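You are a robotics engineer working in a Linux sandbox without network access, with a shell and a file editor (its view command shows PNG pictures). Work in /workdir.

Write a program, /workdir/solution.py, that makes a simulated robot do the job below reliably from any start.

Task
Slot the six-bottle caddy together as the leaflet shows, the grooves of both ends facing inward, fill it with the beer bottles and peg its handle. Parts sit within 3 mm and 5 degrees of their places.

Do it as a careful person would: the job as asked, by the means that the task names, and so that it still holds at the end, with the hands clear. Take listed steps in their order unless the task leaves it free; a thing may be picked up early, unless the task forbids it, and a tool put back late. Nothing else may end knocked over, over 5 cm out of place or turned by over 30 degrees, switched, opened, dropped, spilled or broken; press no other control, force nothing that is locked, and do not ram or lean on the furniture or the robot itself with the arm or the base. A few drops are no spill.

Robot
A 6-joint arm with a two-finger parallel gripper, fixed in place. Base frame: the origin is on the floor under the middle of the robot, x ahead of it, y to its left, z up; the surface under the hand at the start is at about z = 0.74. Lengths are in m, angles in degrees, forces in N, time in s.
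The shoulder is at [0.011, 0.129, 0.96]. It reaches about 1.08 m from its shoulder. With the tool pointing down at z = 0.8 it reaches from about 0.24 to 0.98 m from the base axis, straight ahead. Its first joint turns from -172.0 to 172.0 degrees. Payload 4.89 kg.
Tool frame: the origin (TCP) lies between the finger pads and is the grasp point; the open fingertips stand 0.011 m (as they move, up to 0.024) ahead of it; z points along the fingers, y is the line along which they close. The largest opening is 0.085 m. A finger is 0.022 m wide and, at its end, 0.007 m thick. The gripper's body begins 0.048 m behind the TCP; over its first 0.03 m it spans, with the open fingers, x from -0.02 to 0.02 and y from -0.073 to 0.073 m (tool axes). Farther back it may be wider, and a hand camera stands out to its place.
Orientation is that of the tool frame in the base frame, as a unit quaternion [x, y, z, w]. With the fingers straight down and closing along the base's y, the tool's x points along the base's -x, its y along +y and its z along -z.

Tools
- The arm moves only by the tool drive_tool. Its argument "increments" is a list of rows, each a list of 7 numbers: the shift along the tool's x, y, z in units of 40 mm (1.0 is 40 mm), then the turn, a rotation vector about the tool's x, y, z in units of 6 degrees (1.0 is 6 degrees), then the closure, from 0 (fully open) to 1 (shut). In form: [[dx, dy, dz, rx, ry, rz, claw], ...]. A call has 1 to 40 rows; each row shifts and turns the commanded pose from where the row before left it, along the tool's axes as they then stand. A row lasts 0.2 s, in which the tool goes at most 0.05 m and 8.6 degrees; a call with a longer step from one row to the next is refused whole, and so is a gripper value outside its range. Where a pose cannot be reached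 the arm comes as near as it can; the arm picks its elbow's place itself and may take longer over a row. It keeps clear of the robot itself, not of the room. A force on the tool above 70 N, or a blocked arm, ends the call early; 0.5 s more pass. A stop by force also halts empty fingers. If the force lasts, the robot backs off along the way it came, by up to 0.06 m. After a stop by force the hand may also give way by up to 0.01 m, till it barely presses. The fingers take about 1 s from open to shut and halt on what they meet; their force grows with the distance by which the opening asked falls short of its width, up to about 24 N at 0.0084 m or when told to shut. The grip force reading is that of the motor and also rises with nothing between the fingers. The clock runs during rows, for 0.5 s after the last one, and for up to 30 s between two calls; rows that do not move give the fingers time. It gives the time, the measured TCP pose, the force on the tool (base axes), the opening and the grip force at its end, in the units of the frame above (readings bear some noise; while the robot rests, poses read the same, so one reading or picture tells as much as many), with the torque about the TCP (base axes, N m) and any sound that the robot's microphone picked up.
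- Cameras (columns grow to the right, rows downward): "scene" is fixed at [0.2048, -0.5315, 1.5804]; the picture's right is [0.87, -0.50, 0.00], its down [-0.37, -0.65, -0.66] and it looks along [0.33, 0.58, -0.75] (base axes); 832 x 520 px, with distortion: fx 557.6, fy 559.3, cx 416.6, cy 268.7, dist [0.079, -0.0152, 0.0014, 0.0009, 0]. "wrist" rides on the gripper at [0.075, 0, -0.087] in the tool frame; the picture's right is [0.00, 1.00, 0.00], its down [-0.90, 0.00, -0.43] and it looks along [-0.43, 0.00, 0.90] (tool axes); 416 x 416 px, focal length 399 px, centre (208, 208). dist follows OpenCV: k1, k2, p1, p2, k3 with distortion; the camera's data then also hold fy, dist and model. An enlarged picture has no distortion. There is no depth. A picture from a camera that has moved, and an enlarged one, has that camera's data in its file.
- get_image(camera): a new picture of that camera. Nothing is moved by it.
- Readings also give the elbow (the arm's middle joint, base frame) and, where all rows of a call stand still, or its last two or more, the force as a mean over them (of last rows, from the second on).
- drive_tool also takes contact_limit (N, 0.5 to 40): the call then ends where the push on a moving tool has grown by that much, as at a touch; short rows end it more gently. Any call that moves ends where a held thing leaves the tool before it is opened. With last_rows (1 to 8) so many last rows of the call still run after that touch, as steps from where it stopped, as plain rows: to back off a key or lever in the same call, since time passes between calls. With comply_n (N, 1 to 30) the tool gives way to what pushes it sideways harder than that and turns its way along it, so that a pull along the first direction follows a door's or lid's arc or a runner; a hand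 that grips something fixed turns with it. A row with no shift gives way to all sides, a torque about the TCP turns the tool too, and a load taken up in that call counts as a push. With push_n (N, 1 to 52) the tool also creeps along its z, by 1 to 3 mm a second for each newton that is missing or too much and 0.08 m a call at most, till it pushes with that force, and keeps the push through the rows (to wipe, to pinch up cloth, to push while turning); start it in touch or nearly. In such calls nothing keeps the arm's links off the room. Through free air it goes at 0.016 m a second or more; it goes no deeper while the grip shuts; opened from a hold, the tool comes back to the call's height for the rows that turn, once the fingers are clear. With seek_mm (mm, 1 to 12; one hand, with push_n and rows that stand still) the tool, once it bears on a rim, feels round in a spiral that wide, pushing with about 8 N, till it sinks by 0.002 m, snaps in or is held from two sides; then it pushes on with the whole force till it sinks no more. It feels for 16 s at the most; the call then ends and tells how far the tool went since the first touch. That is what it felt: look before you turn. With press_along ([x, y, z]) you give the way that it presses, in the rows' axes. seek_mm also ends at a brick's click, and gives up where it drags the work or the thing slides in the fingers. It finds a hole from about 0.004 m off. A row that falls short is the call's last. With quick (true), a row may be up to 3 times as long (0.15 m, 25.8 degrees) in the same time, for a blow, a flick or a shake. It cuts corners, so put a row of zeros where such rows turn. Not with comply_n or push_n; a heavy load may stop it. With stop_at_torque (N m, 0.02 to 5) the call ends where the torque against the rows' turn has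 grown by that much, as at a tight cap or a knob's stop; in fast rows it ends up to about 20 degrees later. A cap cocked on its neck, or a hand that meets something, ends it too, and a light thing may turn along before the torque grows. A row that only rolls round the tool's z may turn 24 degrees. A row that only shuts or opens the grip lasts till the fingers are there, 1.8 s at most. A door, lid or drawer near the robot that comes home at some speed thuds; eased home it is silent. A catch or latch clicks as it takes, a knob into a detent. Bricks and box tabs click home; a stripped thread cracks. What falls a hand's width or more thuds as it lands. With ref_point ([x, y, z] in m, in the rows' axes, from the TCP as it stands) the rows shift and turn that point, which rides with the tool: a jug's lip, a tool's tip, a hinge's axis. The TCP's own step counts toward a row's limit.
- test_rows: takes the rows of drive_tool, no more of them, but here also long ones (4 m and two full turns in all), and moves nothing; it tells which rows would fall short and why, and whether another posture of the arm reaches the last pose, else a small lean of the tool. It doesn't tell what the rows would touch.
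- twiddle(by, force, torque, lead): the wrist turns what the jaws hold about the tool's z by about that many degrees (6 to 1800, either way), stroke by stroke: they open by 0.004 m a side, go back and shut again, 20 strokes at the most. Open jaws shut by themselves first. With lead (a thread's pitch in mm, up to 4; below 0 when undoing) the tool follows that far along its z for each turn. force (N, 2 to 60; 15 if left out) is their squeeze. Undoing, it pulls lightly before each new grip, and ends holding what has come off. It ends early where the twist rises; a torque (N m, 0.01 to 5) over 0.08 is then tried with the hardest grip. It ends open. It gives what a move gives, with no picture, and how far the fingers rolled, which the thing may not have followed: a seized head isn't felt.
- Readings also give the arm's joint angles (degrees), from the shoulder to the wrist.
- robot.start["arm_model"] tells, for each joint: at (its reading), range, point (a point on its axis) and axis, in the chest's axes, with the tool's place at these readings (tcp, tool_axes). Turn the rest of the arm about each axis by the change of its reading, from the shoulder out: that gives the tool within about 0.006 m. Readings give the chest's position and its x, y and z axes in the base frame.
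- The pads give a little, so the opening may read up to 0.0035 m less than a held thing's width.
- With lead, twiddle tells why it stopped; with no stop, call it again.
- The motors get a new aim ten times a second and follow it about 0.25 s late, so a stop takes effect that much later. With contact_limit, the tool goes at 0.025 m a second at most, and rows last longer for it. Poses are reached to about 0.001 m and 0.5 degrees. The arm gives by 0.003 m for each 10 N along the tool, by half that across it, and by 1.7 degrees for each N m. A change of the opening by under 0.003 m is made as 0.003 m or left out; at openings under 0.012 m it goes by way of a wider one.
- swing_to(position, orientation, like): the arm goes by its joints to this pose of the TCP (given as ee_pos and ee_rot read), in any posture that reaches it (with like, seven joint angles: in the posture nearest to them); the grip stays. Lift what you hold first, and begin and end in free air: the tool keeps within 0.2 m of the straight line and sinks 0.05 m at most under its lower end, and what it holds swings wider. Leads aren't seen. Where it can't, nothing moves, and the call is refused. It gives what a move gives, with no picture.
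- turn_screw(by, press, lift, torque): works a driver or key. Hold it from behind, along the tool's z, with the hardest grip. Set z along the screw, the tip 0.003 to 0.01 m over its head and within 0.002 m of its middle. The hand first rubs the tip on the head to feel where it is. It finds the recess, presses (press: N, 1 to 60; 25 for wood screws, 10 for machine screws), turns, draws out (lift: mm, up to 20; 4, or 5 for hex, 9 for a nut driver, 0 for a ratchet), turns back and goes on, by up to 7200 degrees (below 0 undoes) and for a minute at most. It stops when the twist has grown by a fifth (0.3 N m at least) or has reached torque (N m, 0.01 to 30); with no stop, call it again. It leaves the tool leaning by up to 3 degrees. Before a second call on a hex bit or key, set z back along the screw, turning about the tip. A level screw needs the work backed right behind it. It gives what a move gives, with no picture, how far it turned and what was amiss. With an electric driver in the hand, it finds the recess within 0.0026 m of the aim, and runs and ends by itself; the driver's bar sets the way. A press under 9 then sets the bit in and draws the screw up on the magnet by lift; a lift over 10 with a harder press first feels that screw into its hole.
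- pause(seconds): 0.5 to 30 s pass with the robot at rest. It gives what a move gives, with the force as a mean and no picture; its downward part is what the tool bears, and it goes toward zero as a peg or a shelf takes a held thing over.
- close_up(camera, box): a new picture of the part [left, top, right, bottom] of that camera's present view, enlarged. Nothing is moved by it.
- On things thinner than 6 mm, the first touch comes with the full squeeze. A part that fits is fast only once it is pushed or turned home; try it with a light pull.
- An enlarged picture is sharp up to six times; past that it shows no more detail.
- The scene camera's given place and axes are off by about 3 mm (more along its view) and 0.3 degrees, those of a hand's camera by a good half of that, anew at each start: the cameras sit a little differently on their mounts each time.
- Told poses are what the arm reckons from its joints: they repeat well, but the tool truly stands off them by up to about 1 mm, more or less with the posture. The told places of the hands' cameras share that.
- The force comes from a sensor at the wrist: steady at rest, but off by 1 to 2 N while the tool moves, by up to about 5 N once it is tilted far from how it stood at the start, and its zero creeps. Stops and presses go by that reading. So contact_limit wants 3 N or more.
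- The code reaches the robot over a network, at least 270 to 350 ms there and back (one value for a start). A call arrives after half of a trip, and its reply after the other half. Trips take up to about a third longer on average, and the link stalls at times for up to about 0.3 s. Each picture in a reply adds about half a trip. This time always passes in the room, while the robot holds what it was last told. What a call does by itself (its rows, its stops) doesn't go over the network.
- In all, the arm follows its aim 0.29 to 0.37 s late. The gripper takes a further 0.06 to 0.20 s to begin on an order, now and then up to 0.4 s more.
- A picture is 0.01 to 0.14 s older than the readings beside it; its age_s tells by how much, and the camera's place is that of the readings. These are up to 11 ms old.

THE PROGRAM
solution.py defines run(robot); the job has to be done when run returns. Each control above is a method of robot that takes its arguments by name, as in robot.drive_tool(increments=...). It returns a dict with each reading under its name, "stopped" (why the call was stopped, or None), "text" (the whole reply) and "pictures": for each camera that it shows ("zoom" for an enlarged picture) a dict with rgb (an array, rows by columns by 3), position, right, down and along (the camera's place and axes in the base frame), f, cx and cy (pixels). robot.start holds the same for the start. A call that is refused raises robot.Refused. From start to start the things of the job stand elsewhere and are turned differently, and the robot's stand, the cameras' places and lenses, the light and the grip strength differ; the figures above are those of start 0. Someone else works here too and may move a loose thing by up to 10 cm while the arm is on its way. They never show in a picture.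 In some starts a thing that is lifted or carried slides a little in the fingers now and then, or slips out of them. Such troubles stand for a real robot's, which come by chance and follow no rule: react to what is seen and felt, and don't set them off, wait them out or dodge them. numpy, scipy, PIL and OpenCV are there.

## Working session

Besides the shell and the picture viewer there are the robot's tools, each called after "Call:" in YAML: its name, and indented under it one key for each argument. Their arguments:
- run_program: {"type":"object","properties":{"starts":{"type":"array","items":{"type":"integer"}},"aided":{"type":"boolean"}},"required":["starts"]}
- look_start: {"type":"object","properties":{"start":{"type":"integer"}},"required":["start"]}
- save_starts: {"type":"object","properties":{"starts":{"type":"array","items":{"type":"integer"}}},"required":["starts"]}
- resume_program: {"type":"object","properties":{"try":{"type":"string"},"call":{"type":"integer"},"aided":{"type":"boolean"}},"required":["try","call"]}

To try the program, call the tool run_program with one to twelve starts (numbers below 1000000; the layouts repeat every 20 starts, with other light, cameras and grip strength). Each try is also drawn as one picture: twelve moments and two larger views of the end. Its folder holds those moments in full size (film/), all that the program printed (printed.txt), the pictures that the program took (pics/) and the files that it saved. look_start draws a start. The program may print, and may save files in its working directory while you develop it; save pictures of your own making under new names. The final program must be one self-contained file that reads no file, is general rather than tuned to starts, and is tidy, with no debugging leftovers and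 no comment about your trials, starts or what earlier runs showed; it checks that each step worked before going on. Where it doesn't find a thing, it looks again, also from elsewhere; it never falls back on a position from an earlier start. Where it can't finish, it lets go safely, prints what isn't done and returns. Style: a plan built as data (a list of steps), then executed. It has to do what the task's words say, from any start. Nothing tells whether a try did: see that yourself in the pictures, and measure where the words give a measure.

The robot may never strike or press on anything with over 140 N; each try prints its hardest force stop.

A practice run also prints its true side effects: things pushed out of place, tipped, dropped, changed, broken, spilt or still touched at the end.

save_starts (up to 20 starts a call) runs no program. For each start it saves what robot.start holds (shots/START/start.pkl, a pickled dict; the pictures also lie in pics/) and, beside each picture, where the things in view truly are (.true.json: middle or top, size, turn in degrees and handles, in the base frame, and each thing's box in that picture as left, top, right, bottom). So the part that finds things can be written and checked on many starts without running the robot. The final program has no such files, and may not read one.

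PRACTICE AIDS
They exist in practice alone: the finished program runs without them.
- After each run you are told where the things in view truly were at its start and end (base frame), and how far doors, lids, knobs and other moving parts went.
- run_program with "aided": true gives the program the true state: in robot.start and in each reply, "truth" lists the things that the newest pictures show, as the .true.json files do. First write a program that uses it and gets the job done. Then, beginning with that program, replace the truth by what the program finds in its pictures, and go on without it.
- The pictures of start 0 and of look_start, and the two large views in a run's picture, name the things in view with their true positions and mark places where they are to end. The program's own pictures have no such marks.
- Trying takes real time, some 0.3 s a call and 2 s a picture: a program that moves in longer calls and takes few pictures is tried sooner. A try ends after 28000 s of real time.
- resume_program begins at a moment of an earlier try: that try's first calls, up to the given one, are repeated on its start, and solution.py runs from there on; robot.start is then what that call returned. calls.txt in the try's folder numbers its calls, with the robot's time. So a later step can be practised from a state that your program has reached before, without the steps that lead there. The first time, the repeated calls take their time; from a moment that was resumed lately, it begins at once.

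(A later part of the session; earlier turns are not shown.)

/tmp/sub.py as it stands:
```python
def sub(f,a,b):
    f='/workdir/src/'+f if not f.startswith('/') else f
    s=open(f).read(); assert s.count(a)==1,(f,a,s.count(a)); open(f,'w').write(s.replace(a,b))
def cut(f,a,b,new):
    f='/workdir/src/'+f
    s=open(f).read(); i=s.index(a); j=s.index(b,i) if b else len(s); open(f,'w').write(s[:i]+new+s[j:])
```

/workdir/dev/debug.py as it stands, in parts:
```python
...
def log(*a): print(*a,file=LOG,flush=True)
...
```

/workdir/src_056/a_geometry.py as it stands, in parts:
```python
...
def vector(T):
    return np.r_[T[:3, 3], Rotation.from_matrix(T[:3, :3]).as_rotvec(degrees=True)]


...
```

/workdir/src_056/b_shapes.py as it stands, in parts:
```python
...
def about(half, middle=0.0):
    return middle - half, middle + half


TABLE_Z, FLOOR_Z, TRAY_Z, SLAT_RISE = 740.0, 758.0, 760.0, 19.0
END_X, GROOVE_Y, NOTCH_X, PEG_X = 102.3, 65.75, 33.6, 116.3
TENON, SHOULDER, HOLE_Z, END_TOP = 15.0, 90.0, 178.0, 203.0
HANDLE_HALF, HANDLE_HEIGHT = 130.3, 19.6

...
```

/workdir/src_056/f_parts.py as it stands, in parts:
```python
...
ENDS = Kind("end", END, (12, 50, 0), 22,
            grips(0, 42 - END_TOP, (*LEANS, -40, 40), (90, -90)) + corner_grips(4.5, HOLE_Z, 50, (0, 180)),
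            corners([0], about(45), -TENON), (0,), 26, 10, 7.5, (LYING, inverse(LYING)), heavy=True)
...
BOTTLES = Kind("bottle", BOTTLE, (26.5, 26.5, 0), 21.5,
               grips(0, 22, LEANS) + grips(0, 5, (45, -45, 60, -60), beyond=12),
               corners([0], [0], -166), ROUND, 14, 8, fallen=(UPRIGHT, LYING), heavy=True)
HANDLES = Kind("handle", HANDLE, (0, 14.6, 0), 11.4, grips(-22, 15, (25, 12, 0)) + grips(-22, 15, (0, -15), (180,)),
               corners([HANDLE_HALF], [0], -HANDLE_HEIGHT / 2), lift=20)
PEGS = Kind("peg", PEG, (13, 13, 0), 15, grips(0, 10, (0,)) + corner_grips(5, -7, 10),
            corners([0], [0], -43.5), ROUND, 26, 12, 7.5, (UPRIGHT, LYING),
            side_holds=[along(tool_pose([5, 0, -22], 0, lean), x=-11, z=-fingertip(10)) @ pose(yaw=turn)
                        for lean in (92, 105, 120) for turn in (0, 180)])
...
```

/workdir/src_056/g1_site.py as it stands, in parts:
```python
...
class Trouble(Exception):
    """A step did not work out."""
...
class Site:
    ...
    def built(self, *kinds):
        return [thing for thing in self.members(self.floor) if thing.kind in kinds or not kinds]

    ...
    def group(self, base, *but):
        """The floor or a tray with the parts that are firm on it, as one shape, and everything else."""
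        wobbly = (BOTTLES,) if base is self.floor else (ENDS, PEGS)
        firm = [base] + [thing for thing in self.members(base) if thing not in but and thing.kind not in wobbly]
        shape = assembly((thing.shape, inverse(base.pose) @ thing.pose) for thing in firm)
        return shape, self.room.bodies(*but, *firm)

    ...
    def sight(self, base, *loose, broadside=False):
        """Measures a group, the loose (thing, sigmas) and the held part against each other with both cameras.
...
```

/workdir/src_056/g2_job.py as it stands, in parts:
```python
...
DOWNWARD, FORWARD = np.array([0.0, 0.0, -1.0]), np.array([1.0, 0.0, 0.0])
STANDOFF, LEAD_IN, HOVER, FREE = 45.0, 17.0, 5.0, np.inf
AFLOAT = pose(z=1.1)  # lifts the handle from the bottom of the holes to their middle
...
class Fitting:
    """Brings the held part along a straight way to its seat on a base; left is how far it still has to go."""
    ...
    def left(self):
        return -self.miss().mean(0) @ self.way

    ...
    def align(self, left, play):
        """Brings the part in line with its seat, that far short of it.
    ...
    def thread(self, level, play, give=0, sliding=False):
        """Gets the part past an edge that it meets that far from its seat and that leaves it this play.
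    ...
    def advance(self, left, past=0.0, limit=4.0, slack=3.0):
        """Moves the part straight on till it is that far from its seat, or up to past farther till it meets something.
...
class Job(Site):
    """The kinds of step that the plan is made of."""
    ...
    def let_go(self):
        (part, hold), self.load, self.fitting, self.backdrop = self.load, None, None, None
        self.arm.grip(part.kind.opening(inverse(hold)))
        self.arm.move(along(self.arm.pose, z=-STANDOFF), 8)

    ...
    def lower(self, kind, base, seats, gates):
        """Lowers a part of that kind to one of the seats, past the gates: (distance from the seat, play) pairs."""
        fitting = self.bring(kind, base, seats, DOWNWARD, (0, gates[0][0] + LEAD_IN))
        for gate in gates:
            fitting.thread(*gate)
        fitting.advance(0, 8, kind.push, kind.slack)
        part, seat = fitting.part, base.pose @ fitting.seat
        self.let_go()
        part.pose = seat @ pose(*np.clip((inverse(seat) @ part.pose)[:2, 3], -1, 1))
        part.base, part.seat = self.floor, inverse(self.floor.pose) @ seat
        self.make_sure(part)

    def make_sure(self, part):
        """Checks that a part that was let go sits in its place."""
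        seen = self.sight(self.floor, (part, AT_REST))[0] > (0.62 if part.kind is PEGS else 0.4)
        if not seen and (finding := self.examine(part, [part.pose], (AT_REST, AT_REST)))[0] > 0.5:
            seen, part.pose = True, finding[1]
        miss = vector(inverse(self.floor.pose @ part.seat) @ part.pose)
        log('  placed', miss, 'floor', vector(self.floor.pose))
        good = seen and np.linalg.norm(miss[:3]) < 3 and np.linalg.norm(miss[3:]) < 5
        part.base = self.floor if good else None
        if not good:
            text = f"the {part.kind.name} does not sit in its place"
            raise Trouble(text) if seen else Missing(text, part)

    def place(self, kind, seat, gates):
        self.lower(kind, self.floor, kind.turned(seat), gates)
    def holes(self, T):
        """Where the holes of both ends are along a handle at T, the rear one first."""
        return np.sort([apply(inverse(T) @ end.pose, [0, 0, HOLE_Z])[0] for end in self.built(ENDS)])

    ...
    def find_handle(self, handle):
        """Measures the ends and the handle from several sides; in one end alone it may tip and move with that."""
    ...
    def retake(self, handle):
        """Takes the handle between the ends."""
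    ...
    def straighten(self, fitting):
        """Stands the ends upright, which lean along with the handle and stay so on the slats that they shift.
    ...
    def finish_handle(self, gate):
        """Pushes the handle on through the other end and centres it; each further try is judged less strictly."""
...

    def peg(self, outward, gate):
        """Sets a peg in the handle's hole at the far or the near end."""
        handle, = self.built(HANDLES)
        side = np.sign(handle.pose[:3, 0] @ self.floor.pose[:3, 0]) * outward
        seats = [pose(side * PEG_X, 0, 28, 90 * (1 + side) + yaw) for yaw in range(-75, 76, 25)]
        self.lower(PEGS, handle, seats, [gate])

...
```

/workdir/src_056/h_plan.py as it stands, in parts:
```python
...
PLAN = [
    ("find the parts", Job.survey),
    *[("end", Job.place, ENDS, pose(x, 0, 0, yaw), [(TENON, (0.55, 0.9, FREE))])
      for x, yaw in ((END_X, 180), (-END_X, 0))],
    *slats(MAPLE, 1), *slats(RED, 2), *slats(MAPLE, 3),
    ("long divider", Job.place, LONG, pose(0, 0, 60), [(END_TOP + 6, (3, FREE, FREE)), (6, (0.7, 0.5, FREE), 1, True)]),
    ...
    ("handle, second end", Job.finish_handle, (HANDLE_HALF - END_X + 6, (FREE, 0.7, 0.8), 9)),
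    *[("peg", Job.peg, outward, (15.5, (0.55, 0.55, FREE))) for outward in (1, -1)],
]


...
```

```bash
cd /workdir; cat > /tmp/e.py <<'E'
exec(open('/tmp/sub.py').read())
sub('b_shapes.py','102.3, 65.75, 33.6, 116.3','102.3, 65.75, 33.6, 116.7')
sub('b_shapes.py','HANDLE_HALF, HANDLE_HEIGHT = 130.3, 19.6','HANDLE_HALF, HANDLE_HEIGHT = 130.7, 19.6')
sub('g1_site.py','wobbly = (BOTTLES,) if base is self.floor else (ENDS, PEGS)','wobbly = (PEGS, BOTTLES if base is self.floor else ENDS)')
sub('g2_job.py','''        self.let_go()
        self.find_handle(handle)
        self.sight(self.floor, (handle, (2, 0.5, 0.3, 0.2, 0.2, 0.2)))
        seat = self.floor.pose @ handle.seat
        log('  holes', self.holes(seat) - about(END_X), vector(inverse(seat) @ handle.pose))
        miss, leans = (inverse(seat) @ handle.pose)[:3, 3], self.holes(seat) - about(END_X)
        if max(abs(miss[0]), np.linalg.norm(miss) / 1.4, np.abs(leans).max() / 2) > self.handle_slack:
            self.handle_slack = min(self.handle_slack + 0.25, 2.1)
            raise Trouble("the handle and the ends do not sit in their places")
''','''        self.let_go()
        if not self.handle_sits(handle):
            self.handle_slack = min(self.handle_slack + 0.25, 2.1)
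            raise Trouble("the handle and the ends do not sit in their places")

    def handle_sits(self, handle):
        """Whether the handle is centred and the ends stand upright."""
        self.find_handle(handle)
        self.sight(self.floor, (handle, (2, 0.5, 0.3, 0.2, 0.2, 0.2)))
        seat = self.floor.pose @ handle.seat
        log('  holes', self.holes(seat) - about(END_X), vector(inverse(seat) @ handle.pose))
        miss, leans = (inverse(seat) @ handle.pose)[:3, 3], self.holes(seat) - about(END_X)
        return max(abs(miss[0]), np.linalg.norm(miss) / 1.4, np.abs(leans).max() / 2) <= self.handle_slack

    def trim_handle(self):
        """Centres the handle anew if the pegs have drawn it aside as they went in."""
        if not self.handle_sits(*self.built(HANDLES)):
            self.finish_handle(SECOND_HOLE)
''')
E
cat /tmp/sub.py; grep -n "def finish_handle" -A22 src/g2_job.py | head -5
```

```text
def sub(f,a,b):
    f='/workdir/src/'+f if not f.startswith('/') else f
    s=open(f).read(); assert s.count(a)==1,(f,a,s.count(a)); open(f,'w').write(s.replace(a,b))
def cut(f,a,b,new):
    f='/workdir/src/'+f
    s=open(f).read(); i=s.index(a); j=s.index(b,i) if b else len(s); open(f,'w').write(s[:i]+new+s[j:])
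373:    def finish_handle(self, gate):
374-        """Pushes the handle on through the other end and centres it; each further try is judged less strictly."""
375-        handle, = self.built(HANDLES)
376-        self.find_handle(handle)
377-        self.retake(handle)
```

```bash
cd /workdir; cat > /tmp/e.py <<'E'
exec(open('/tmp/sub.py').read())
sub('b_shapes.py','102.3, 65.75, 33.6, 116.3','102.3, 65.75, 33.6, 116.7')
sub('b_shapes.py','HANDLE_HALF, HANDLE_HEIGHT = 130.3, 19.6','HANDLE_HALF, HANDLE_HEIGHT = 130.7, 19.6')
sub('g1_site.py','wobbly = (BOTTLES,) if base is self.floor else (ENDS, PEGS)','wobbly = (PEGS, BOTTLES if base is self.floor else ENDS)')
cut('g2_job.py','    def finish_handle(self, gate):','    def peg(self','''    def handle_sits(self, handle):
        """Whether the handle is centred and the ends stand upright."""
        self.find_handle(handle)
        self.sight(self.floor, (handle, (2, 0.5, 0.3, 0.2, 0.2, 0.2)))
        seat = self.floor.pose @ handle.seat
        log('  holes', self.holes(seat) - about(END_X), vector(inverse(seat) @ handle.pose))
        miss, leans = (inverse(seat) @ handle.pose)[:3, 3], self.holes(seat) - about(END_X)
        return max(abs(miss[0]), np.linalg.norm(miss) / 1.4, np.abs(leans).max() / 2) <= self.handle_slack

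    def settle(self, handle):
        """Centres the held handle between upright ends and lets it go; each further try is judged less strictly."""
        self.straighten(Fitting(self, self.floor, handle.seat, FORWARD))
        self.let_go()
        if not self.handle_sits(handle):
            self.handle_slack = min(self.handle_slack + 0.25, 2.1)
            raise Trouble("the handle and the ends do not sit in their places")

    def finish_handle(self, gate):
        """Pushes the handle on through the other end."""
        handle, = self.built(HANDLES)
        self.find_handle(handle)
        self.retake(handle)
        fitting = self.fitting = Fitting(self, self.floor, handle.seat @ AFLOAT, FORWARD)
        if fitting.left() > 5:
            fitting.sight()
            if fitting.left() > gate[0] - 12:
                fitting.align(fitting.left(), (FREE, 1.5, 1.5))
                fitting.thread(*gate)
            fitting.advance(0, limit=5)
            fitting.sight()
        self.settle(handle)

    def trim_handle(self):
        """Centres the handle anew if the pegs have drawn it aside as they went in."""
        handle, = self.built(HANDLES)
        if not self.handle_sits(handle):
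            self.retake(handle)
            self.settle(handle)

''')
sub('h_plan.py','''for outward in (1, -1)],
''','''for outward in (1, -1)],
    ("check that the handle is centred", Job.trim_handle),
''')
E
python3 /tmp/e.py
cat > dev/forcetrim.py <<'E'
_trim=Job.trim_handle
def trim(s):
    handle,=s.built(HANDLES)
    if getattr(s,'forced',0): return _trim(s)
    log('  sits',s.handle_sits(handle)); s.forced=1
    s.retake(handle); s.settle(handle)
PLAN[-1]=(PLAN[-1][0],trim)
E
EXTRA=dev/forcetrim.py dev/build.sh; tail -12 solution.py; rm -rf src_057; cp -r src src_057; df -h /workdir | tail -1
```

```text
        job.recover(None); job.withdraw(); robot.get_image(camera='scene')
    except Exception as e:
        log('FAILED',traceback.format_exc()); print('step',STEP,repr(e))
_trim=Job.trim_handle
def trim(s):
    handle,=s.built(HANDLES)
    if getattr(s,'forced',0): return _trim(s)
    log('  sits',s.handle_sits(handle)); s.forced=1
    s.retake(handle); s.settle(handle)
PLAN[-1]=(PLAN[-1][0],trim)
LAST=99
RESUME=None
/dev/vda        252G   17G   65G  21% /
```

Call:
run_program:
  starts: [218,219,220,221,222,223,224,225,226,227,228,229]

```text
start 218: the program ran to its end; ended at 1437 s after 740 calls; force stops 0; side effects: none; picture: runs/057_start218/film.png
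truly, at the start (base frame, m): caddy floor middle [0.7, 0.078, 0.749], turned -173.0 degrees; caddy end middle [0.751, 0.509, 0.854], turned -91.0 degrees; handle peg middle [0.598, -0.154, 0.766], turned 97.0 degrees; caddy end middle [0.733, -0.342, 0.854], turned 97.0 degrees; maple slat middle [0.731, 0.426, 0.765], turned -1.0 degrees; maple slat middle [0.729, 0.324, 0.765], turned -1.0 degrees; red slat middle [0.732, 0.46, 0.765], turned -1.0 degrees; red slat middle [0.73, 0.358, 0.765], turned -1.0 degrees; maple slat middle [0.728, 0.29, 0.765], turned -1.0 degrees; maple slat middle [0.731, 0.392, 0.765], turned -1.0 degrees; long divider middle [0.552, 0.396, 0.784], turned -91.0 degrees; short divider middle [0.597, 0.468, 0.781], turned -91.0 degrees; short divider middle [0.594, 0.322, 0.781], turned -91.0 degrees; small beer bottle middle [0.556, -0.22, 0.837], turned -143.0 degrees; small beer bottle middle [0.655, -0.207, 0.837], turned -118.0 degrees; small beer bottle middle [0.754, -0.194, 0.837], turned -93.0 degrees
truly, at the end (base frame, m): caddy floor middle [0.7, 0.077, 0.749], turned -173.0 degrees; caddy end middle [0.802, 0.09, 0.852], turned -173.0 degrees; handle peg middle [0.584, 0.064, 0.952], turned 102.0 degrees; caddy end middle [0.599, 0.066, 0.852], turned 7.0 degrees; handle peg middle [0.816, 0.091, 0.952], turned 22.0 degrees; maple slat middle [0.709, 0.012, 0.772], turned 7.0 degrees; maple slat middle [0.708, 0.013, 0.828], turned 7.0 degrees; red slat middle [0.709, 0.012, 0.8], turned 7.0 degrees; maple slat middle [0.693, 0.143, 0.828], turned 7.0 degrees; short divider middle [0.667, 0.074, 0.788], turned 97.0 degrees; short divider middle [0.734, 0.082, 0.788], turned 97.0 degrees; small beer bottle middle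 [0.629, 0.103, 0.841], turned -84.0 degrees; small beer bottle middle [0.696, 0.11, 0.841], turned -89.0 degrees; small beer bottle middle [0.763, 0.119, 0.841], turned -64.0 degrees; small beer bottle middle [0.637, 0.037, 0.841], turned -8.0 degrees; small beer bottle middle [0.704, 0.045, 0.841], turned -43.0 degrees
done

start 219: the program ran to its end; ended at 1488 s after 741 calls; force stops 0; side effects: none; picture: runs/057_start219/film.png
truly, at the start (base frame, m): caddy floor middle [0.661, 0.138, 0.749], turned -92.0 degrees; caddy end middle [0.678, 0.558, 0.854], turned -90.0 degrees; handle peg middle [0.545, -0.108, 0.766], turned 98.0 degrees; caddy end middle [0.683, -0.295, 0.854], turned 98.0 degrees; handle peg middle [0.644, -0.094, 0.766], turned 98.0 degrees; maple slat middle [0.66, 0.474, 0.765], turned 0.0 degrees; maple slat middle [0.66, 0.372, 0.765], turned 0.0 degrees; red slat middle [0.66, 0.508, 0.765], turned 0.0 degrees; red slat middle [0.66, 0.406, 0.765], turned 0.0 degrees; maple slat middle [0.66, 0.338, 0.765], turned 0.0 degrees; maple slat middle [0.66, 0.44, 0.765], turned 0.0 degrees; long divider middle [0.481, 0.441, 0.784], turned -90.0 degrees; short divider middle [0.525, 0.514, 0.781], turned -90.0 degrees; short divider middle [0.525, 0.368, 0.781], turned -90.0 degrees; small beer bottle middle [0.504, -0.174, 0.837], turned -142.0 degrees; small beer bottle middle [0.603, -0.16, 0.837], turned -117.0 degrees
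truly, at the end (base frame, m): caddy floor middle [0.663, 0.139, 0.749], turned -92.0 degrees; caddy end middle [0.667, 0.241, 0.852], turned -92.0 degrees; handle peg middle [0.658, 0.022, 0.952], turned 136.0 degrees; caddy end middle [0.659, 0.037, 0.852], turned 88.0 degrees; handle peg middle [0.667, 0.255, 0.952], turned 103.0 degrees; maple slat middle [0.729, 0.136, 0.828], turned 88.0 degrees; red slat middle [0.729, 0.136, 0.8], turned 88.0 degrees; red slat middle [0.597, 0.141, 0.8], turned 88.0 degrees; maple slat middle [0.597, 0.141, 0.828], turned 88.0 degrees; maple slat middle [0.598, 0.141, 0.772], turned 88.0 degrees; long divider middle [0.663, 0.139, 0.785], turned -92.0 degrees; short divider middle [0.662, 0.105, 0.788], turned 178.0 degrees; short divider middle [0.664, 0.172, 0.788], turned 178.0 degrees; small beer bottle middle [0.627, 0.073, 0.841], turned -152.0 degrees; small beer bottle middle [0.629, 0.14, 0.841], turned -97.0 degrees; small beer bottle middle [0.631, 0.207, 0.841], turned -12.0 degrees
Trying again: the bottle slipped out of the fingers.
14 424 the bottle slipped out of the fingers
done

start 220: the program ran to its end; ended at 1609 s after 789 calls; force stops 0; side effects: none; picture: runs/057_start220/film.png
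truly, at the start (base frame, m): caddy floor middle [0.628, 0.084, 0.749], turned -153.0 degrees; caddy end middle [0.632, 0.508, 0.854], turned -90.0 degrees; handle peg middle [0.591, -0.368, 0.762], turned 30.0 degrees; caddy end middle [0.632, -0.336, 0.854], turned 90.0 degrees; handle peg middle [0.622, -0.132, 0.766], turned 90.0 degrees; maple slat middle [0.614, 0.424, 0.765], turned 0.0 degrees; maple slat middle [0.614, 0.322, 0.765], turned 0.0 degrees; red slat middle [0.614, 0.458, 0.765], turned 0.0 degrees; red slat middle [0.614, 0.356, 0.765], turned 0.0 degrees; maple slat middle [0.614, 0.288, 0.765], turned 0.0 degrees; maple slat middle [0.614, 0.39, 0.765], turned 0.0 degrees; long divider middle [0.435, 0.39, 0.784], turned -90.0 degrees; short divider middle [0.479, 0.463, 0.781], turned -90.0 degrees; short divider middle [0.479, 0.317, 0.781], turned -90.0 degrees; small beer bottle middle [0.472, -0.192, 0.837], turned -150.0 degrees; small beer bottle middle [0.572, -0.192, 0.837], turned -125.0 degrees
truly, at the end (base frame, m): caddy floor middle [0.628, 0.084, 0.749], turned -153.0 degrees; caddy end middle [0.719, 0.131, 0.852], turned -153.0 degrees; handle peg middle [0.525, 0.032, 0.952], turned 61.0 degrees; caddy end middle [0.537, 0.038, 0.852], turned 27.0 degrees; handle peg middle [0.732, 0.138, 0.952], turned 42.0 degrees; maple slat middle [0.658, 0.026, 0.772], turned 27.0 degrees; maple slat middle [0.659, 0.026, 0.828], turned 27.0 degrees; red slat middle [0.659, 0.026, 0.8], turned 27.0 degrees; red slat middle [0.599, 0.143, 0.8], turned 27.0 degrees; maple slat middle [0.598, 0.143, 0.828], turned 27.0 degrees; maple slat middle [0.599, 0.143, 0.772], turned 27.0 degrees; long divider middle [0.628, 0.084, 0.785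], turned -153.0 degrees; short divider middle [0.598, 0.069, 0.788], turned 117.0 degrees; short divider middle [0.658, 0.1, 0.788], turned 118.0 degrees; small beer bottle middle [0.552, 0.083, 0.841], turned -93.0 degrees; small beer bottle middle [0.612, 0.114, 0.841], turned -98.0 degrees
Trying again: the handle slipped out of the fingers.
18 574 the handle slipped out of the fingers
Trying again: the peg is not where it was.
21 696 the peg is not where it was
done

start 221: the program ran to its end; ended at 1912 s after 908 calls; force stops 0; side effects: none; picture: runs/057_start221/film.png
truly, at the start (base frame, m): caddy floor middle [0.765, 0.198, 0.749], turned -171.0 degrees; caddy end middle [0.782, 0.608, 0.854], turned -90.0 degrees; handle peg middle [0.672, -0.032, 0.766], turned 90.0 degrees; caddy end middle [0.782, -0.236, 0.854], turned 90.0 degrees; handle peg middle [0.772, -0.032, 0.766], turned 90.0 degrees; maple slat middle [0.764, 0.524, 0.765], turned 0.0 degrees; maple slat middle [0.764, 0.422, 0.765], turned 0.0 degrees; red slat middle [0.764, 0.558, 0.765], turned 0.0 degrees; red slat middle [0.764, 0.456, 0.765], turned 0.0 degrees; maple slat middle [0.764, 0.388, 0.765], turned 0.0 degrees; maple slat middle [0.764, 0.49, 0.765], turned 0.0 degrees; long divider middle [0.585, 0.49, 0.784], turned -90.0 degrees; short divider middle [0.629, 0.563, 0.781], turned -90.0 degrees; short divider middle [0.629, 0.417, 0.781], turned -90.0 degrees; small beer bottle middle [0.622, -0.092, 0.837], turned -150.0 degrees; small beer bottle middle [0.722, -0.092, 0.837], turned -125.0 degrees
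truly, at the end (base frame, m): caddy floor middle [0.767, 0.198, 0.749], turned -171.0 degrees; caddy end middle [0.666, 0.183, 0.852], turned 9.0 degrees; handle peg middle [0.672, -0.032, 0.766], turned 90.0 degrees; caddy end middle [0.869, 0.214, 0.852], turned -171.0 degrees; handle peg middle [0.772, -0.032, 0.766], turned 90.0 degrees; maple slat middle [0.778, 0.133, 0.772], turned 9.0 degrees; maple slat middle [0.779, 0.133, 0.828], turned 9.0 degrees; red slat middle [0.778, 0.133, 0.8], turned 9.0 degrees; red slat middle [0.758, 0.263, 0.8], turned 9.0 degrees; maple slat middle [0.759, 0.264, 0.828], turned 9.0 degrees; maple slat middle [0.757, 0.263, 0.772], turned 9.0 degrees; long divider middle [0.767, 0.198, 0.785], turned -171.0 degrees; short divider middle [0.734, 0.194, 0.788], turned -81.0 degrees; short divider middle [0.8, 0.204, 0.788], turned 99.0 degrees; small beer bottle middle [0.696, 0.221, 0.841], turned -111.0 degrees; small beer bottle middle [0.762, 0.231, 0.841], turned -89.0 degrees
Trying again: no way to bring the peg to its place.
20 744 no way to bring the peg to its place
Trying again: no way to bring the peg to its place.
20 754 no way to bring the peg to its place
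Trying again: no way to bring the peg to its place.
20 768 no way to bring the peg to its place
Trying again: no way to bring the peg to its place.
20 788 no way to bring the peg to its place
gave up 20 the peg was not found where it can be taken

start 222: the program ran to its end; ended at 1483 s after 744 calls; force stops 0; side effects: none; picture: runs/057_start222/film.png
truly, at the start (base frame, m): caddy floor middle [0.706, 0.08, 0.749], turned -87.0 degrees; caddy end middle [0.688, 0.504, 0.854], turned -96.0 degrees; handle peg middle [0.551, -0.148, 0.766], turned 92.0 degrees; caddy end middle [0.668, -0.348, 0.854], turned 92.0 degrees; handle peg middle [0.65, -0.145, 0.766], turned 92.0 degrees; maple slat middle [0.661, 0.423, 0.765], turned -6.0 degrees; maple slat middle [0.65, 0.321, 0.765], turned -6.0 degrees; red slat middle [0.665, 0.456, 0.765], turned -6.0 degrees; red slat middle [0.653, 0.355, 0.765], turned -6.0 degrees; maple slat middle [0.646, 0.287, 0.765], turned -6.0 degrees; maple slat middle [0.657, 0.389, 0.765], turned -6.0 degrees; long divider middle [0.479, 0.409, 0.784], turned -96.0 degrees; short divider middle [0.531, 0.476, 0.781], turned -96.0 degrees; short divider middle [0.515, 0.331, 0.781], turned -96.0 degrees; small beer bottle middle [0.503, -0.21, 0.837], turned -148.0 degrees; small beer bottle middle [0.603, -0.207, 0.837], turned -123.0 degrees
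truly, at the end (base frame, m): caddy floor middle [0.706, 0.08, 0.749], turned -88.0 degrees; caddy end middle [0.702, 0.182, 0.852], turned -88.0 degrees; handle peg middle [0.711, -0.037, 0.952], turned 139.0 degrees; caddy end middle [0.711, -0.022, 0.852], turned 92.0 degrees; handle peg middle [0.702, 0.197, 0.952], turned 108.0 degrees; maple slat middle [0.773, 0.083, 0.828], turned -88.0 degrees; red slat middle [0.641, 0.077, 0.8], turned -88.0 degrees; maple slat middle [0.641, 0.077, 0.828], turned -88.0 degrees; maple slat middle [0.641, 0.076, 0.772], turned -88.0 degrees; long divider middle [0.707, 0.08, 0.785], turned 92.0 degrees; short divider middle [0.708, 0.047, 0.788], turned -178.0 degrees; short divider middle [0.705, 0.114, 0.788], turned -178.0 degrees; small beer bottle middle [0.676, 0.01, 0.841], turned -178.0 degrees; small beer bottle middle [0.673, 0.078, 0.841], turned -93.0 degrees; small beer bottle middle [0.671, 0.146, 0.841], turned -8.0 degrees; small beer bottle middle [0.743, 0.013, 0.841], turned 47.0 degrees
done

start 223: the program ran to its end; ended at 1463 s after 721 calls; force stops 0; side effects: none; picture: runs/057_start223/film.png
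truly, at the start (base frame, m): caddy floor middle [0.653, 0.07, 0.749], turned -164.0 degrees; caddy end middle [0.704, 0.507, 0.854], turned -94.0 degrees; handle peg middle [0.572, -0.14, 0.766], turned 92.0 degrees; caddy end middle [0.688, -0.34, 0.854], turned 92.0 degrees; handle peg middle [0.672, -0.137, 0.766], turned 92.0 degrees; maple slat middle [0.68, 0.425, 0.765], turned -4.0 degrees; maple slat middle [0.673, 0.323, 0.765], turned -4.0 degrees; red slat middle [0.683, 0.458, 0.765], turned -4.0 degrees; red slat middle [0.675, 0.357, 0.765], turned -4.0 degrees; maple slat middle [0.67, 0.289, 0.765], turned -4.0 degrees; maple slat middle [0.678, 0.391, 0.765], turned -4.0 degrees; long divider middle [0.499, 0.403, 0.784], turned -94.0 degrees; short divider middle [0.548, 0.473, 0.781], turned -94.0 degrees; short divider middle [0.538, 0.327, 0.781], turned -94.0 degrees; small beer bottle middle [0.524, -0.201, 0.837], turned -148.0 degrees; small beer bottle middle [0.624, -0.198, 0.837], turned -123.0 degrees
truly, at the end (base frame, m): caddy floor middle [0.654, 0.07, 0.749], turned -164.0 degrees; caddy end middle [0.752, 0.098, 0.852], turned -164.0 degrees; handle peg middle [0.542, 0.036, 0.952], turned 112.0 degrees; caddy end middle [0.555, 0.041, 0.852], turned 16.0 degrees; handle peg middle [0.766, 0.102, 0.952], turned 31.0 degrees; maple slat middle [0.673, 0.007, 0.772], turned 16.0 degrees; maple slat middle [0.673, 0.007, 0.828], turned 16.0 degrees; red slat middle [0.673, 0.007, 0.8], turned 16.0 degrees; red slat middle [0.637, 0.133, 0.8], turned 16.0 degrees; maple slat middle [0.636, 0.133, 0.828], turned 16.0 degrees; maple slat middle [0.636, 0.133, 0.772], turned 16.0 degrees; long divider middle [0.654, 0.07,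 0.785], turned -164.0 degrees; short divider middle [0.622, 0.06, 0.788], turned 106.0 degrees; short divider middle [0.686, 0.079, 0.788], turned 107.0 degrees; small beer bottle middle [0.579, 0.082, 0.841], turned -102.0 degrees; small beer bottle middle [0.645, 0.102, 0.841], turned -109.0 degrees
done

start 224: the program ran to its end; ended at 1649 s after 800 calls; force stops 0; side effects: none; picture: runs/057_start224/film.png
truly, at the start (base frame, m): caddy floor middle [0.748, 0.14, 0.749], turned -88.0 degrees; caddy end middle [0.773, 0.559, 0.854], turned -91.0 degrees; handle peg middle [0.61, -0.356, 0.746], turned 178.0 degrees; caddy end middle [0.776, -0.299, 0.854], turned 87.0 degrees; handle peg middle [0.776, -0.095, 0.766], turned 87.0 degrees; maple slat middle [0.754, 0.475, 0.765], turned -1.0 degrees; maple slat middle [0.753, 0.373, 0.765], turned -1.0 degrees; red slat middle [0.755, 0.509, 0.765], turned -1.0 degrees; red slat middle [0.753, 0.407, 0.765], turned -1.0 degrees; maple slat middle [0.752, 0.339, 0.765], turned -1.0 degrees; maple slat middle [0.754, 0.441, 0.765], turned -1.0 degrees; long divider middle [0.575, 0.444, 0.784], turned -91.0 degrees; short divider middle [0.62, 0.516, 0.781], turned -91.0 degrees; short divider middle [0.618, 0.37, 0.781], turned -91.0 degrees; small beer bottle middle [0.623, -0.147, 0.837], turned -153.0 degrees; small beer bottle middle [0.723, -0.152, 0.837], turned -128.0 degrees
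truly, at the end (base frame, m): caddy floor middle [0.748, 0.139, 0.749], turned -88.0 degrees; caddy end middle [0.752, 0.036, 0.852], turned 92.0 degrees; handle peg middle [0.752, 0.022, 0.952], turned 82.0 degrees; caddy end middle [0.745, 0.241, 0.852], turned -88.0 degrees; handle peg middle [0.744, 0.256, 0.952], turned 107.0 degrees; maple slat middle [0.814, 0.14, 0.828], turned -88.0 degrees; red slat middle [0.683, 0.136, 0.8], turned -88.0 degrees; maple slat middle [0.683, 0.136, 0.828], turned -88.0 degrees; maple slat middle [0.683, 0.136, 0.772], turned -88.0 degrees; short divider middle [0.75, 0.105, 0.788], turned -178.0 degrees; short divider middle [0.748, 0.173, 0.788], turned -178.0 degrees; small beer bottle middle [0.716, 0.071, 0.841], turned -178.0 degrees; small beer bottle middle [0.714, 0.138, 0.841], turned -93.0 degrees; small beer bottle middle [0.711, 0.205, 0.841], turned -8.0 degrees; small beer bottle middle [0.783, 0.072, 0.841], turned 17.0 degrees; small beer bottle middle [0.781, 0.14, 0.841], turned -17.0 degrees
Trying again: the peg is not where it was.
21 695 the peg is not where it was
done

start 225: the program ran to its end; ended at 1514 s after 724 calls; force stops 0; side effects: none; picture: runs/057_start225/film.png
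truly, at the start (base frame, m): caddy floor middle [0.758, 0.101, 0.749], turned 2.0 degrees; caddy end middle [0.82, 0.503, 0.854], turned -95.0 degrees; handle peg middle [0.631, -0.149, 0.766], turned 96.0 degrees; caddy end middle [0.762, -0.34, 0.854], turned 96.0 degrees; handle peg middle [0.884, -0.269, 0.762], turned 107.0 degrees; maple slat middle [0.794, 0.421, 0.765], turned -5.0 degrees; maple slat middle [0.785, 0.319, 0.765], turned -5.0 degrees; red slat middle [0.797, 0.454, 0.765], turned -5.0 degrees; red slat middle [0.788, 0.353, 0.765], turned -5.0 degrees; maple slat middle [0.781, 0.285, 0.765], turned -5.0 degrees; maple slat middle [0.791, 0.387, 0.765], turned -5.0 degrees; long divider middle [0.613, 0.403, 0.784], turned -95.0 degrees; short divider middle [0.663, 0.472, 0.781], turned -95.0 degrees; short divider middle [0.65, 0.326, 0.781], turned -95.0 degrees; small beer bottle middle [0.588, -0.214, 0.837], turned -144.0 degrees; small beer bottle middle [0.687, -0.203, 0.837], turned -119.0 degrees
truly, at the end (base frame, m): caddy floor middle [0.758, 0.101, 0.749], turned 2.0 degrees; caddy end middle [0.655, 0.098, 0.852], turned 2.0 degrees; handle peg middle [0.641, 0.098, 0.952], turned 121.0 degrees; caddy end middle [0.86, 0.105, 0.852], turned -178.0 degrees; handle peg middle [0.874, 0.105, 0.952], turned 27.0 degrees; maple slat middle [0.76, 0.035, 0.772], turned 2.0 degrees; maple slat middle [0.76, 0.036, 0.828], turned 2.0 degrees; red slat middle [0.76, 0.036, 0.8], turned 2.0 degrees; red slat middle [0.756, 0.167, 0.8], turned 2.0 degrees; maple slat middle [0.756, 0.167, 0.828], turned 2.0 degrees; maple slat middle [0.756, 0.167, 0.772], turned 2.0 degrees; long divider middle [0.757, 0.101, 0.785], turned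 -178.0 degrees; short divider middle [0.724, 0.101, 0.788], turned 92.0 degrees; short divider middle [0.791, 0.103, 0.788], turned 92.0 degrees; small beer bottle middle [0.69, 0.133, 0.841], turned -118.0 degrees; small beer bottle middle [0.756, 0.135, 0.841], turned -94.0 degrees
Trying again: the peg is not where it was.
20 624 the peg is not where it was
done

start 226: the program ran to its end; ended at 1588 s after 800 calls; force stops 0; side effects: none; picture: runs/057_start226/film.png
truly, at the start (base frame, m): caddy floor middle [0.612, 0.131, 0.749], turned -92.0 degrees; caddy end middle [0.661, 0.553, 0.854], turned -94.0 degrees; handle peg middle [0.522, -0.082, 0.766], turned 90.0 degrees; caddy end middle [0.632, -0.286, 0.854], turned 90.0 degrees; handle peg middle [0.474, -0.314, 0.762], turned -68.0 degrees; maple slat middle [0.638, 0.47, 0.765], turned -4.0 degrees; maple slat middle [0.631, 0.368, 0.765], turned -4.0 degrees; red slat middle [0.64, 0.504, 0.765], turned -4.0 degrees; red slat middle [0.633, 0.402, 0.765], turned -4.0 degrees; maple slat middle [0.629, 0.334, 0.765], turned -4.0 degrees; maple slat middle [0.635, 0.436, 0.765], turned -4.0 degrees; long divider middle [0.457, 0.447, 0.784], turned -94.0 degrees; short divider middle [0.505, 0.517, 0.781], turned -94.0 degrees; short divider middle [0.496, 0.371, 0.781], turned -94.0 degrees; small beer bottle middle [0.472, -0.142, 0.837], turned -150.0 degrees; small beer bottle middle [0.572, -0.142, 0.837], turned -125.0 degrees
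truly, at the end (base frame, m): caddy floor middle [0.612, 0.131, 0.749], turned -93.0 degrees; caddy end middle [0.617, 0.233, 0.852], turned -93.0 degrees; handle peg middle [0.607, 0.013, 0.952], turned 133.0 degrees; caddy end middle [0.608, 0.029, 0.852], turned 87.0 degrees; handle peg middle [0.618, 0.246, 0.952], turned -34.0 degrees; maple slat middle [0.678, 0.129, 0.828], turned 87.0 degrees; red slat middle [0.547, 0.134, 0.8], turned 87.0 degrees; maple slat middle [0.547, 0.134, 0.828], turned 87.0 degrees; maple slat middle [0.547, 0.134, 0.772], turned 87.0 degrees; short divider middle [0.61, 0.097, 0.788], turned 177.0 degrees; short divider middle [0.613, 0.164, 0.788], turned 178.0 degrees; small beer bottle middle [0.575, 0.066, 0.841], turned -177.0 degrees; small beer bottle middle [0.578, 0.132, 0.841], turned -98.0 degrees; small beer bottle middle [0.582, 0.199, 0.841], turned -12.0 degrees; small beer bottle middle [0.642, 0.063, 0.841], turned -138.0 degrees; small beer bottle middle [0.645, 0.129, 0.841], turned -29.0 degrees
Trying again: the bottle slipped out of the fingers.
17 523 the bottle slipped out of the fingers
Trying again: the handle slipped out of the fingers.
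18 578 the handle slipped out of the fingers
Trying again: the peg is not where it was.
20 688 the peg is not where it was
done

start 227: the program ran to its end; ended at 1490 s after 725 calls; force stops 0; side effects: none; picture: runs/057_start227/film.png
truly, at the start (base frame, m): caddy floor middle [0.642, 0.18, 0.749], turned -99.0 degrees; caddy end middle [0.711, 0.601, 0.854], turned -95.0 degrees; handle peg middle [0.563, -0.045, 0.766], turned 90.0 degrees; caddy end middle [0.672, -0.249, 0.854], turned 90.0 degrees; handle peg middle [0.663, -0.045, 0.766], turned 90.0 degrees; maple slat middle [0.686, 0.519, 0.765], turned -5.0 degrees; maple slat middle [0.677, 0.417, 0.765], turned -5.0 degrees; red slat middle [0.689, 0.553, 0.765], turned -5.0 degrees; red slat middle [0.68, 0.451, 0.765], turned -5.0 degrees; maple slat middle [0.674, 0.383, 0.765], turned -5.0 degrees; maple slat middle [0.683, 0.485, 0.765], turned -5.0 degrees; long divider middle [0.504, 0.501, 0.784], turned -95.0 degrees; short divider middle [0.555, 0.57, 0.781], turned -95.0 degrees; short divider middle [0.542, 0.424, 0.781], turned -95.0 degrees; small beer bottle middle [0.512, -0.105, 0.837], turned -150.0 degrees; small beer bottle middle [0.612, -0.105, 0.837], turned -125.0 degrees
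truly, at the end (base frame, m): caddy floor middle [0.641, 0.178, 0.749], turned -100.0 degrees; caddy end middle [0.623, 0.077, 0.852], turned 80.0 degrees; handle peg middle [0.62, 0.063, 0.952], turned 125.0 degrees; caddy end middle [0.66, 0.279, 0.852], turned -100.0 degrees; handle peg middle [0.662, 0.293, 0.952], turned 95.0 degrees; maple slat middle [0.706, 0.167, 0.828], turned 80.0 degrees; red slat middle [0.577, 0.19, 0.8], turned 80.0 degrees; maple slat middle [0.577, 0.19, 0.828], turned 80.0 degrees; maple slat middle [0.577, 0.19, 0.772], turned -100.0 degrees; long divider middle [0.641, 0.179, 0.785], turned -100.0 degrees; short divider middle [0.635, 0.146, 0.788], turned 169.0 degrees; short divider middle [0.647, 0.212, 0.788], turned 170.0 degrees; small beer bottle middle [0.596, 0.119, 0.841], turned 170.0 degrees; small beer bottle middle [0.607, 0.186, 0.841], turned -75.0 degrees; small beer bottle middle [0.62, 0.251, 0.841], turned -20.0 degrees; small beer bottle middle [0.662, 0.106, 0.841], turned 5.0 degrees
done

start 228: the program ran to its end; ended at 1550 s after 821 calls; force stops 0; side effects: none; picture: runs/057_start228/film.png
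truly, at the start (base frame, m): caddy floor middle [0.705, 0.06, 0.749], turned -169.0 degrees; caddy end middle [0.742, 0.513, 0.854], turned -88.0 degrees; handle peg middle [0.637, -0.141, 0.766], turned 90.0 degrees; caddy end middle [0.745, -0.346, 0.854], turned 90.0 degrees; handle peg middle [0.737, -0.142, 0.766], turned 90.0 degrees; maple slat middle [0.727, 0.429, 0.765], turned 2.0 degrees; maple slat middle [0.731, 0.327, 0.765], turned 2.0 degrees; red slat middle [0.726, 0.463, 0.765], turned 2.0 degrees; red slat middle [0.73, 0.361, 0.765], turned 2.0 degrees; maple slat middle [0.732, 0.293, 0.765], turned 2.0 degrees; maple slat middle [0.728, 0.395, 0.765], turned 2.0 degrees; long divider middle [0.549, 0.388, 0.784], turned -88.0 degrees; short divider middle [0.59, 0.462, 0.781], turned -88.0 degrees; short divider middle [0.596, 0.317, 0.781], turned -88.0 degrees; small beer bottle middle [0.587, -0.201, 0.837], turned -150.0 degrees; small beer bottle middle [0.687, -0.202, 0.837], turned -125.0 degrees
truly, at the end (base frame, m): caddy floor middle [0.705, 0.061, 0.749], turned -170.0 degrees; caddy end middle [0.806, 0.079, 0.852], turned -170.0 degrees; handle peg middle [0.59, 0.04, 0.952], turned 106.0 degrees; caddy end middle [0.604, 0.042, 0.852], turned 10.0 degrees; handle peg middle [0.819, 0.082, 0.952], turned 28.0 degrees; maple slat middle [0.718, -0.004, 0.772], turned 10.0 degrees; maple slat middle [0.718, -0.004, 0.828], turned 10.0 degrees; red slat middle [0.718, -0.004, 0.8], turned 11.0 degrees; red slat middle [0.694, 0.126, 0.8], turned 11.0 degrees; maple slat middle [0.694, 0.125, 0.828], turned 10.0 degrees; maple slat middle [0.694, 0.125, 0.772], turned 10.0 degrees; long divider middle [0.705, 0.06, 0.785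], turned -170.0 degrees; short divider middle [0.672, 0.054, 0.788], turned 100.0 degrees; short divider middle [0.738, 0.066, 0.788], turned 101.0 degrees; small beer bottle middle [0.633, 0.081, 0.841], turned -109.0 degrees; small beer bottle middle [0.699, 0.094, 0.841], turned -85.0 degrees
done

start 229: the program ran to its end; ended at 1721 s after 850 calls; force stops 0; side effects: none; picture: runs/057_start229/film.png
truly, at the start (base frame, m): caddy floor middle [0.738, 0.189, 0.749], turned -92.0 degrees; caddy end middle [0.782, 0.608, 0.854], turned -90.0 degrees; handle peg middle [0.639, -0.036, 0.766], turned 91.0 degrees; caddy end middle [0.753, -0.238, 0.854], turned 91.0 degrees; handle peg middle [0.739, -0.034, 0.766], turned 91.0 degrees; maple slat middle [0.764, 0.524, 0.765], turned 0.0 degrees; maple slat middle [0.764, 0.422, 0.765], turned 0.0 degrees; red slat middle [0.764, 0.558, 0.765], turned 0.0 degrees; red slat middle [0.764, 0.456, 0.765], turned 0.0 degrees; maple slat middle [0.764, 0.388, 0.765], turned 0.0 degrees; maple slat middle [0.764, 0.49, 0.765], turned 0.0 degrees; long divider middle [0.585, 0.49, 0.784], turned -90.0 degrees; short divider middle [0.629, 0.563, 0.781], turned -90.0 degrees; short divider middle [0.629, 0.417, 0.781], turned -90.0 degrees; small beer bottle middle [0.59, -0.097, 0.837], turned -149.0 degrees; small beer bottle middle [0.69, -0.095, 0.837], turned -124.0 degrees
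truly, at the end (base frame, m): caddy floor middle [0.738, 0.189, 0.749], turned -92.0 degrees; caddy end middle [0.734, 0.087, 0.852], turned 88.0 degrees; handle peg middle [0.734, 0.072, 0.952], turned 134.0 degrees; caddy end middle [0.742, 0.291, 0.852], turned -92.0 degrees; handle peg middle [0.742, 0.305, 0.952], turned 103.0 degrees; maple slat middle [0.804, 0.186, 0.828], turned 88.0 degrees; red slat middle [0.673, 0.191, 0.8], turned 88.0 degrees; maple slat middle [0.672, 0.191, 0.828], turned 88.0 degrees; maple slat middle [0.672, 0.192, 0.772], turned 88.0 degrees; long divider middle [0.738, 0.189, 0.785], turned -92.0 degrees; short divider middle [0.738, 0.155, 0.788], turned -2.0 degrees; short divider middle [0.74, 0.222, 0.788], turned 178.0 degrees; small beer bottle middle [0.702, 0.123, 0.841], turned -179.0 degrees; small beer bottle middle [0.705, 0.19, 0.841], turned -98.0 degrees; small beer bottle middle [0.707, 0.257, 0.841], turned -9.0 degrees; small beer bottle middle [0.77, 0.121, 0.841], turned 13.0 degrees
Trying again: the maple slat slipped out of the fingers.
8 302 the maple slat slipped out of the fingers
Trying again: the short divider slipped out of the fingers.
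11 419 the short divider slipped out of the fingers
Trying again: the bottle slipped out of the fingers.
17 634 the bottle slipped out of the fingers
done
```

```bash
cd /workdir; awk '/^STEP 19/,0' runs/057_start221/log.txt | grep -v '^   d' | cut -c1-240 | head -70
```

```text
STEP 19 handle, second end call 696 real 1541 cpu 143
  handle [698, 700, 702] [-99.62  -0.44  -0.46  -0.03  -0.12  -0.34] [0.82 0.7  0.7 ] [-0.1  5.5]
  fit [704, 705] [-0.34  0.16 -0.17 -0.01 -0.02  0.08] [ 0.14  0.1  -0.01 -0.    0.09 -0.01] [ 0.11 -0.01 -0.    0.02  0.56  0.09] sup [0.89 0.66 0.85 0.96 0.66 0.6 ] [161 957 103 320  58 326] 1.7s
  fit [704, 705] [-0.36  0.1  -0.17 -0.02 -0.01  0.06] [ 0.14  0.09 -0.01 -0.    0.09 -0.03] [ 0.13 -0.02 -0.    0.02  0.54  0.11] sup [0.87 0.67 0.86 0.98 0.66 0.62] [161 953 103 321  58 326] 1.0s
  fit [707] [ 0.   -0.12  0.01  0.   -0.01  0.01] sup [0.89] [169] 0.0s
  fit [709] [ 0.   -0.1   0.02  0.   -0.04  0.04] sup [0.95] [165] 0.0s
  fit [711, 712] [-0.29 -0.    0.03 -0.02 -0.01  0.06] [ 0.14  0.2  -0.01 -0.05  0.16 -0.02] [ 0.11 -0.03 -0.01  0.01  0.49  0.1 ] [ 0.01  0.45 -0.09 -0.01  0.35 -0.17] sup [0.58 0.84 0.86 0.93 0.45 0.68 0.93 0.66] [ 62 693 117 325   8 327 
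  fit [711, 712] [-0.36  0.07  0.03 -0.02 -0.01  0.09] [ 0.16  0.18 -0.01 -0.05  0.18 -0.03] [ 0.14 -0.02 -0.01  0.02  0.45  0.13] [-0.02  0.45 -0.09 -0.01  0.35 -0.17] sup [0.69 0.81 0.86 0.89 0.45 0.69 0.93 0.63] [ 62 693 116 323   8 327 
  align 716 [ 0.24  0.09 -0.49]
  advance 39.4 -> 40.4
  fit [718, 719] [ 0.86  0.12  0.83  0.   -0.    0.13] [ 0.15  0.   -0.    0.    0.23 -0.01] [ 0.1   0.06 -0.   -0.    0.5   0.11] [-0.16  0.53  0.02  0.    0.82 -0.12] sup [0.78 0.8  0.   0.83 0.62 0.68 0.98 0.75] [102 693   0 325  47 296 
  align 720 [ 0.77 -0.13  0.18]
  feel [] level 34.4 left 16.8 miss [-16.84  -0.03  -0.83] felt [0. 0. 0. 0. 0. 0.]
  advance 0.0 -> -0.7
  fit [733, 734] [ 0.85 -1.11  0.17  0.    0.    0.12] [ 0.07 -0.01  0.    0.    0.22 -0.03] [ 0.02 -0.08 -0.01  0.02  0.53  0.02] [ 0.11  0.44 -0.09 -0.    0.7  -0.04] sup [0.36 0.85 0.   0.88 0.75 0.67 0.97 0.82] [ 41 699   0 307  54 270 
  fit [733, 734] [ 0.86 -1.13  0.13 -0.   -0.    0.14] [ 0.09 -0.01  0.    0.    0.23 -0.04] [ 0.04 -0.09 -0.01  0.02  0.5   0.05] [ 0.02  0.44 -0.08 -0.    0.7  -0.04] sup [0.4  0.84 0.   0.83 0.75 0.67 0.97 0.82] [ 41 699   0 306  54 270 
  holes [0.73 0.16] [[0.03 0.44 0.89]]
  align 734 [0.03 0.44 0.24]
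  handle [738, 740, 742] [ 0.71  1.09 -0.63 -0.02 -0.   -0.45] [0.62 0.71 0.65] [0.1  1.43]
  fit [743, 744] [-1.23  0.99  0.25 -0.    0.05 -0.42] [ 0.08  0.13  0.01 -0.03  0.23 -0.14] [ 0.17  0.09 -0.   -0.02  0.14  0.1 ] [ 0.26 -0.14 -0.15 -0.    0.1   0.09] sup [0.69 0.84 0.7  0.88 0.86 0.6  0.55 0.76] [279 696 129 307  88 271 
  fit [743, 744] [-1.26  0.97  0.25  0.    0.05 -0.42] [ 0.1   0.14  0.01 -0.03  0.21 -0.13] [ 0.18  0.11 -0.   -0.03  0.15  0.11] [ 0.28 -0.15 -0.14 -0.    0.11  0.07] sup [0.7  0.83 0.71 0.82 0.86 0.62 0.58 0.75] [279 694 129 305  88 271 
  holes [0.59 0.84] [ 0.96  0.95 -0.15 -0.02  0.1  -0.36]
STEP 20 peg call 744 real 1664 cpu 160
TROUBLE 744 Awkward('no way to bring the peg to its place')
  fit [749, 750] sup [0.57 0.96] [164 168] 0.2s
  fit [749, 750] sup [0.52 0.49] [164 233] 0.1s
  fit [749, 750] sup [0.57 0.96] [164 168] 0.2s
  fit [749, 750] sup [0.57 0.96] [164 168] 0.1s
  confirm [752, 754] [772.18 -31.04 788.09   0.1   -0.09  -2.68] [0.89 0.85] 0.77
TROUBLE 754 Awkward('no way to bring the peg to its place')
  fit [759, 760] sup [0.56 0.96] [163 168] 0.1s
  fit [759, 760] sup [0.56 0.96] [163 168] 0.1s
  fit [759, 760] sup [0.56 0.96] [163 168] 0.1s
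  fit [759, 760] sup [0.34 0.36] [165 265] 0.3s
  confirm [762, 764] [772.31 -31.27 788.91  -0.95   0.09  -6.29] [0.92 0.9 ] 0.85
  confirm [766, 768] [772.29 -31.06 788.94  -0.39   0.12  -3.52] [0.88 0.89] 0.82
TROUBLE 768 Awkward('no way to bring the peg to its place')
  fit [773, 774] sup [0.54 0.96] [162 168] 0.2s
  fit [773, 774] sup [0.54 0.96] [162 168] 0.2s
  fit [773, 774] sup [0.54 0.97] [162 168] 0.1s
  fit [773, 774] sup [0.33 0.37] [165 264] 0.1s
  confirm [776, 778] [772.25 -31.26 789.96  -0.26  -0.03  -6.52] [0.91 0.9 ] 0.78
  confirm [780, 782] [772.26 -31.02 788.01  -0.23   0.02  -3.43] [0.89 0.88] 0.85
  confirm [786, 788] [770.   -26.8  803.49   0.     0.    -8.  ] [0.69 0.68] 0.46
TROUBLE 788 Awkward('no way to bring the peg to its place')
  fit [793, 794] sup [0.56 0.97] [163 168] 0.2s
  fit [793, 794] sup [0.56 0.98] [163 168] 0.1s
  fit [793, 794] sup [0.56 0.97] [163 168] 0.1s
  fit [793, 794] sup [0.32 0.4 ] [168 266] 0.1s
  confirm [796, 798] [772.31 -31.08 789.44   0.31   0.06  -6.49] [0.87 0.93] 0.82
  confirm [800, 802] [772.09 -31.01 789.01  -0.39  -0.    -2.45] [0.87 0.89] 0.81
  confirm [806, 808] [770.15 -26.92 803.52   0.     0.     6.99] [0.67 0.78] 0.47
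  confirm [812, 814] [770.03 -26.8  803.47   0.     0.     7.  ] [0.66 0.72] 0.46
  confirm [820, 822] [769.52 -34.91 803.7    0.     0.     7.94] [0.62 0.35] 0.34
  confirm [830, 832] [768.98 -26.94 803.81   0.     0.     6.98] [0.64 0.84] 0.43
  confirm [836, 838] [758.02 -30.   803.63   0.     0.    23.  ] [0.49 0.44] 0.10
  confirm [842, 844] [ 799.44 -236.26  803.58    0.      0.      6.99] [0.35 0.24] 0.09
  confirm [846, 848] [ 739.39 -235.76  803.58    0.      0.      7.  ] [0.31 0.27] 0.04
  confirm [850, 852] [ 877.12 -427.05  746.7  -114.89   22.94  114.89] [0.67 0.72] 0.45
  confirm [854, 856] [ 771.21 -235.63  803.51    0.      0.      7.08] [0.37 0.35] 0.03
  confirm [860, 862] [ 778.61 -237.03  766.8   126.34    2.05 -126.34] [0.72 0.5 ] 0.22
  confirm [866, 868] [770.57 -26.82 803.4    0.     0.     7.  ] [0.77 0.69] 0.57
  confirm [872, 874] [770.34 -26.79 803.6    0.     0.     7.  ] [0.66 0.61] 0.46
  confirm [880, 882] [ 758.13 -232.24  766.64 -124.62    5.65  124.62] [0.39 0.57] 0.27
  confirm [889, 891] [770.1  -26.51 803.47   0.     0.    -8.  ] [0.69 0.69] 0.52
  confirm [897, 899] [ 864.33 -441.57  746.53 -122.96    8.93  122.96] [0.69 0.67] 0.43
  confirm [903, 905] [ 822.4  -351.26  783.75    0.      0.      7.99] [0.39 0.58] 0.21
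GAVE UP Lost('the peg was not found where it can be taken')
END call 905 real 2044 cpu 236
```

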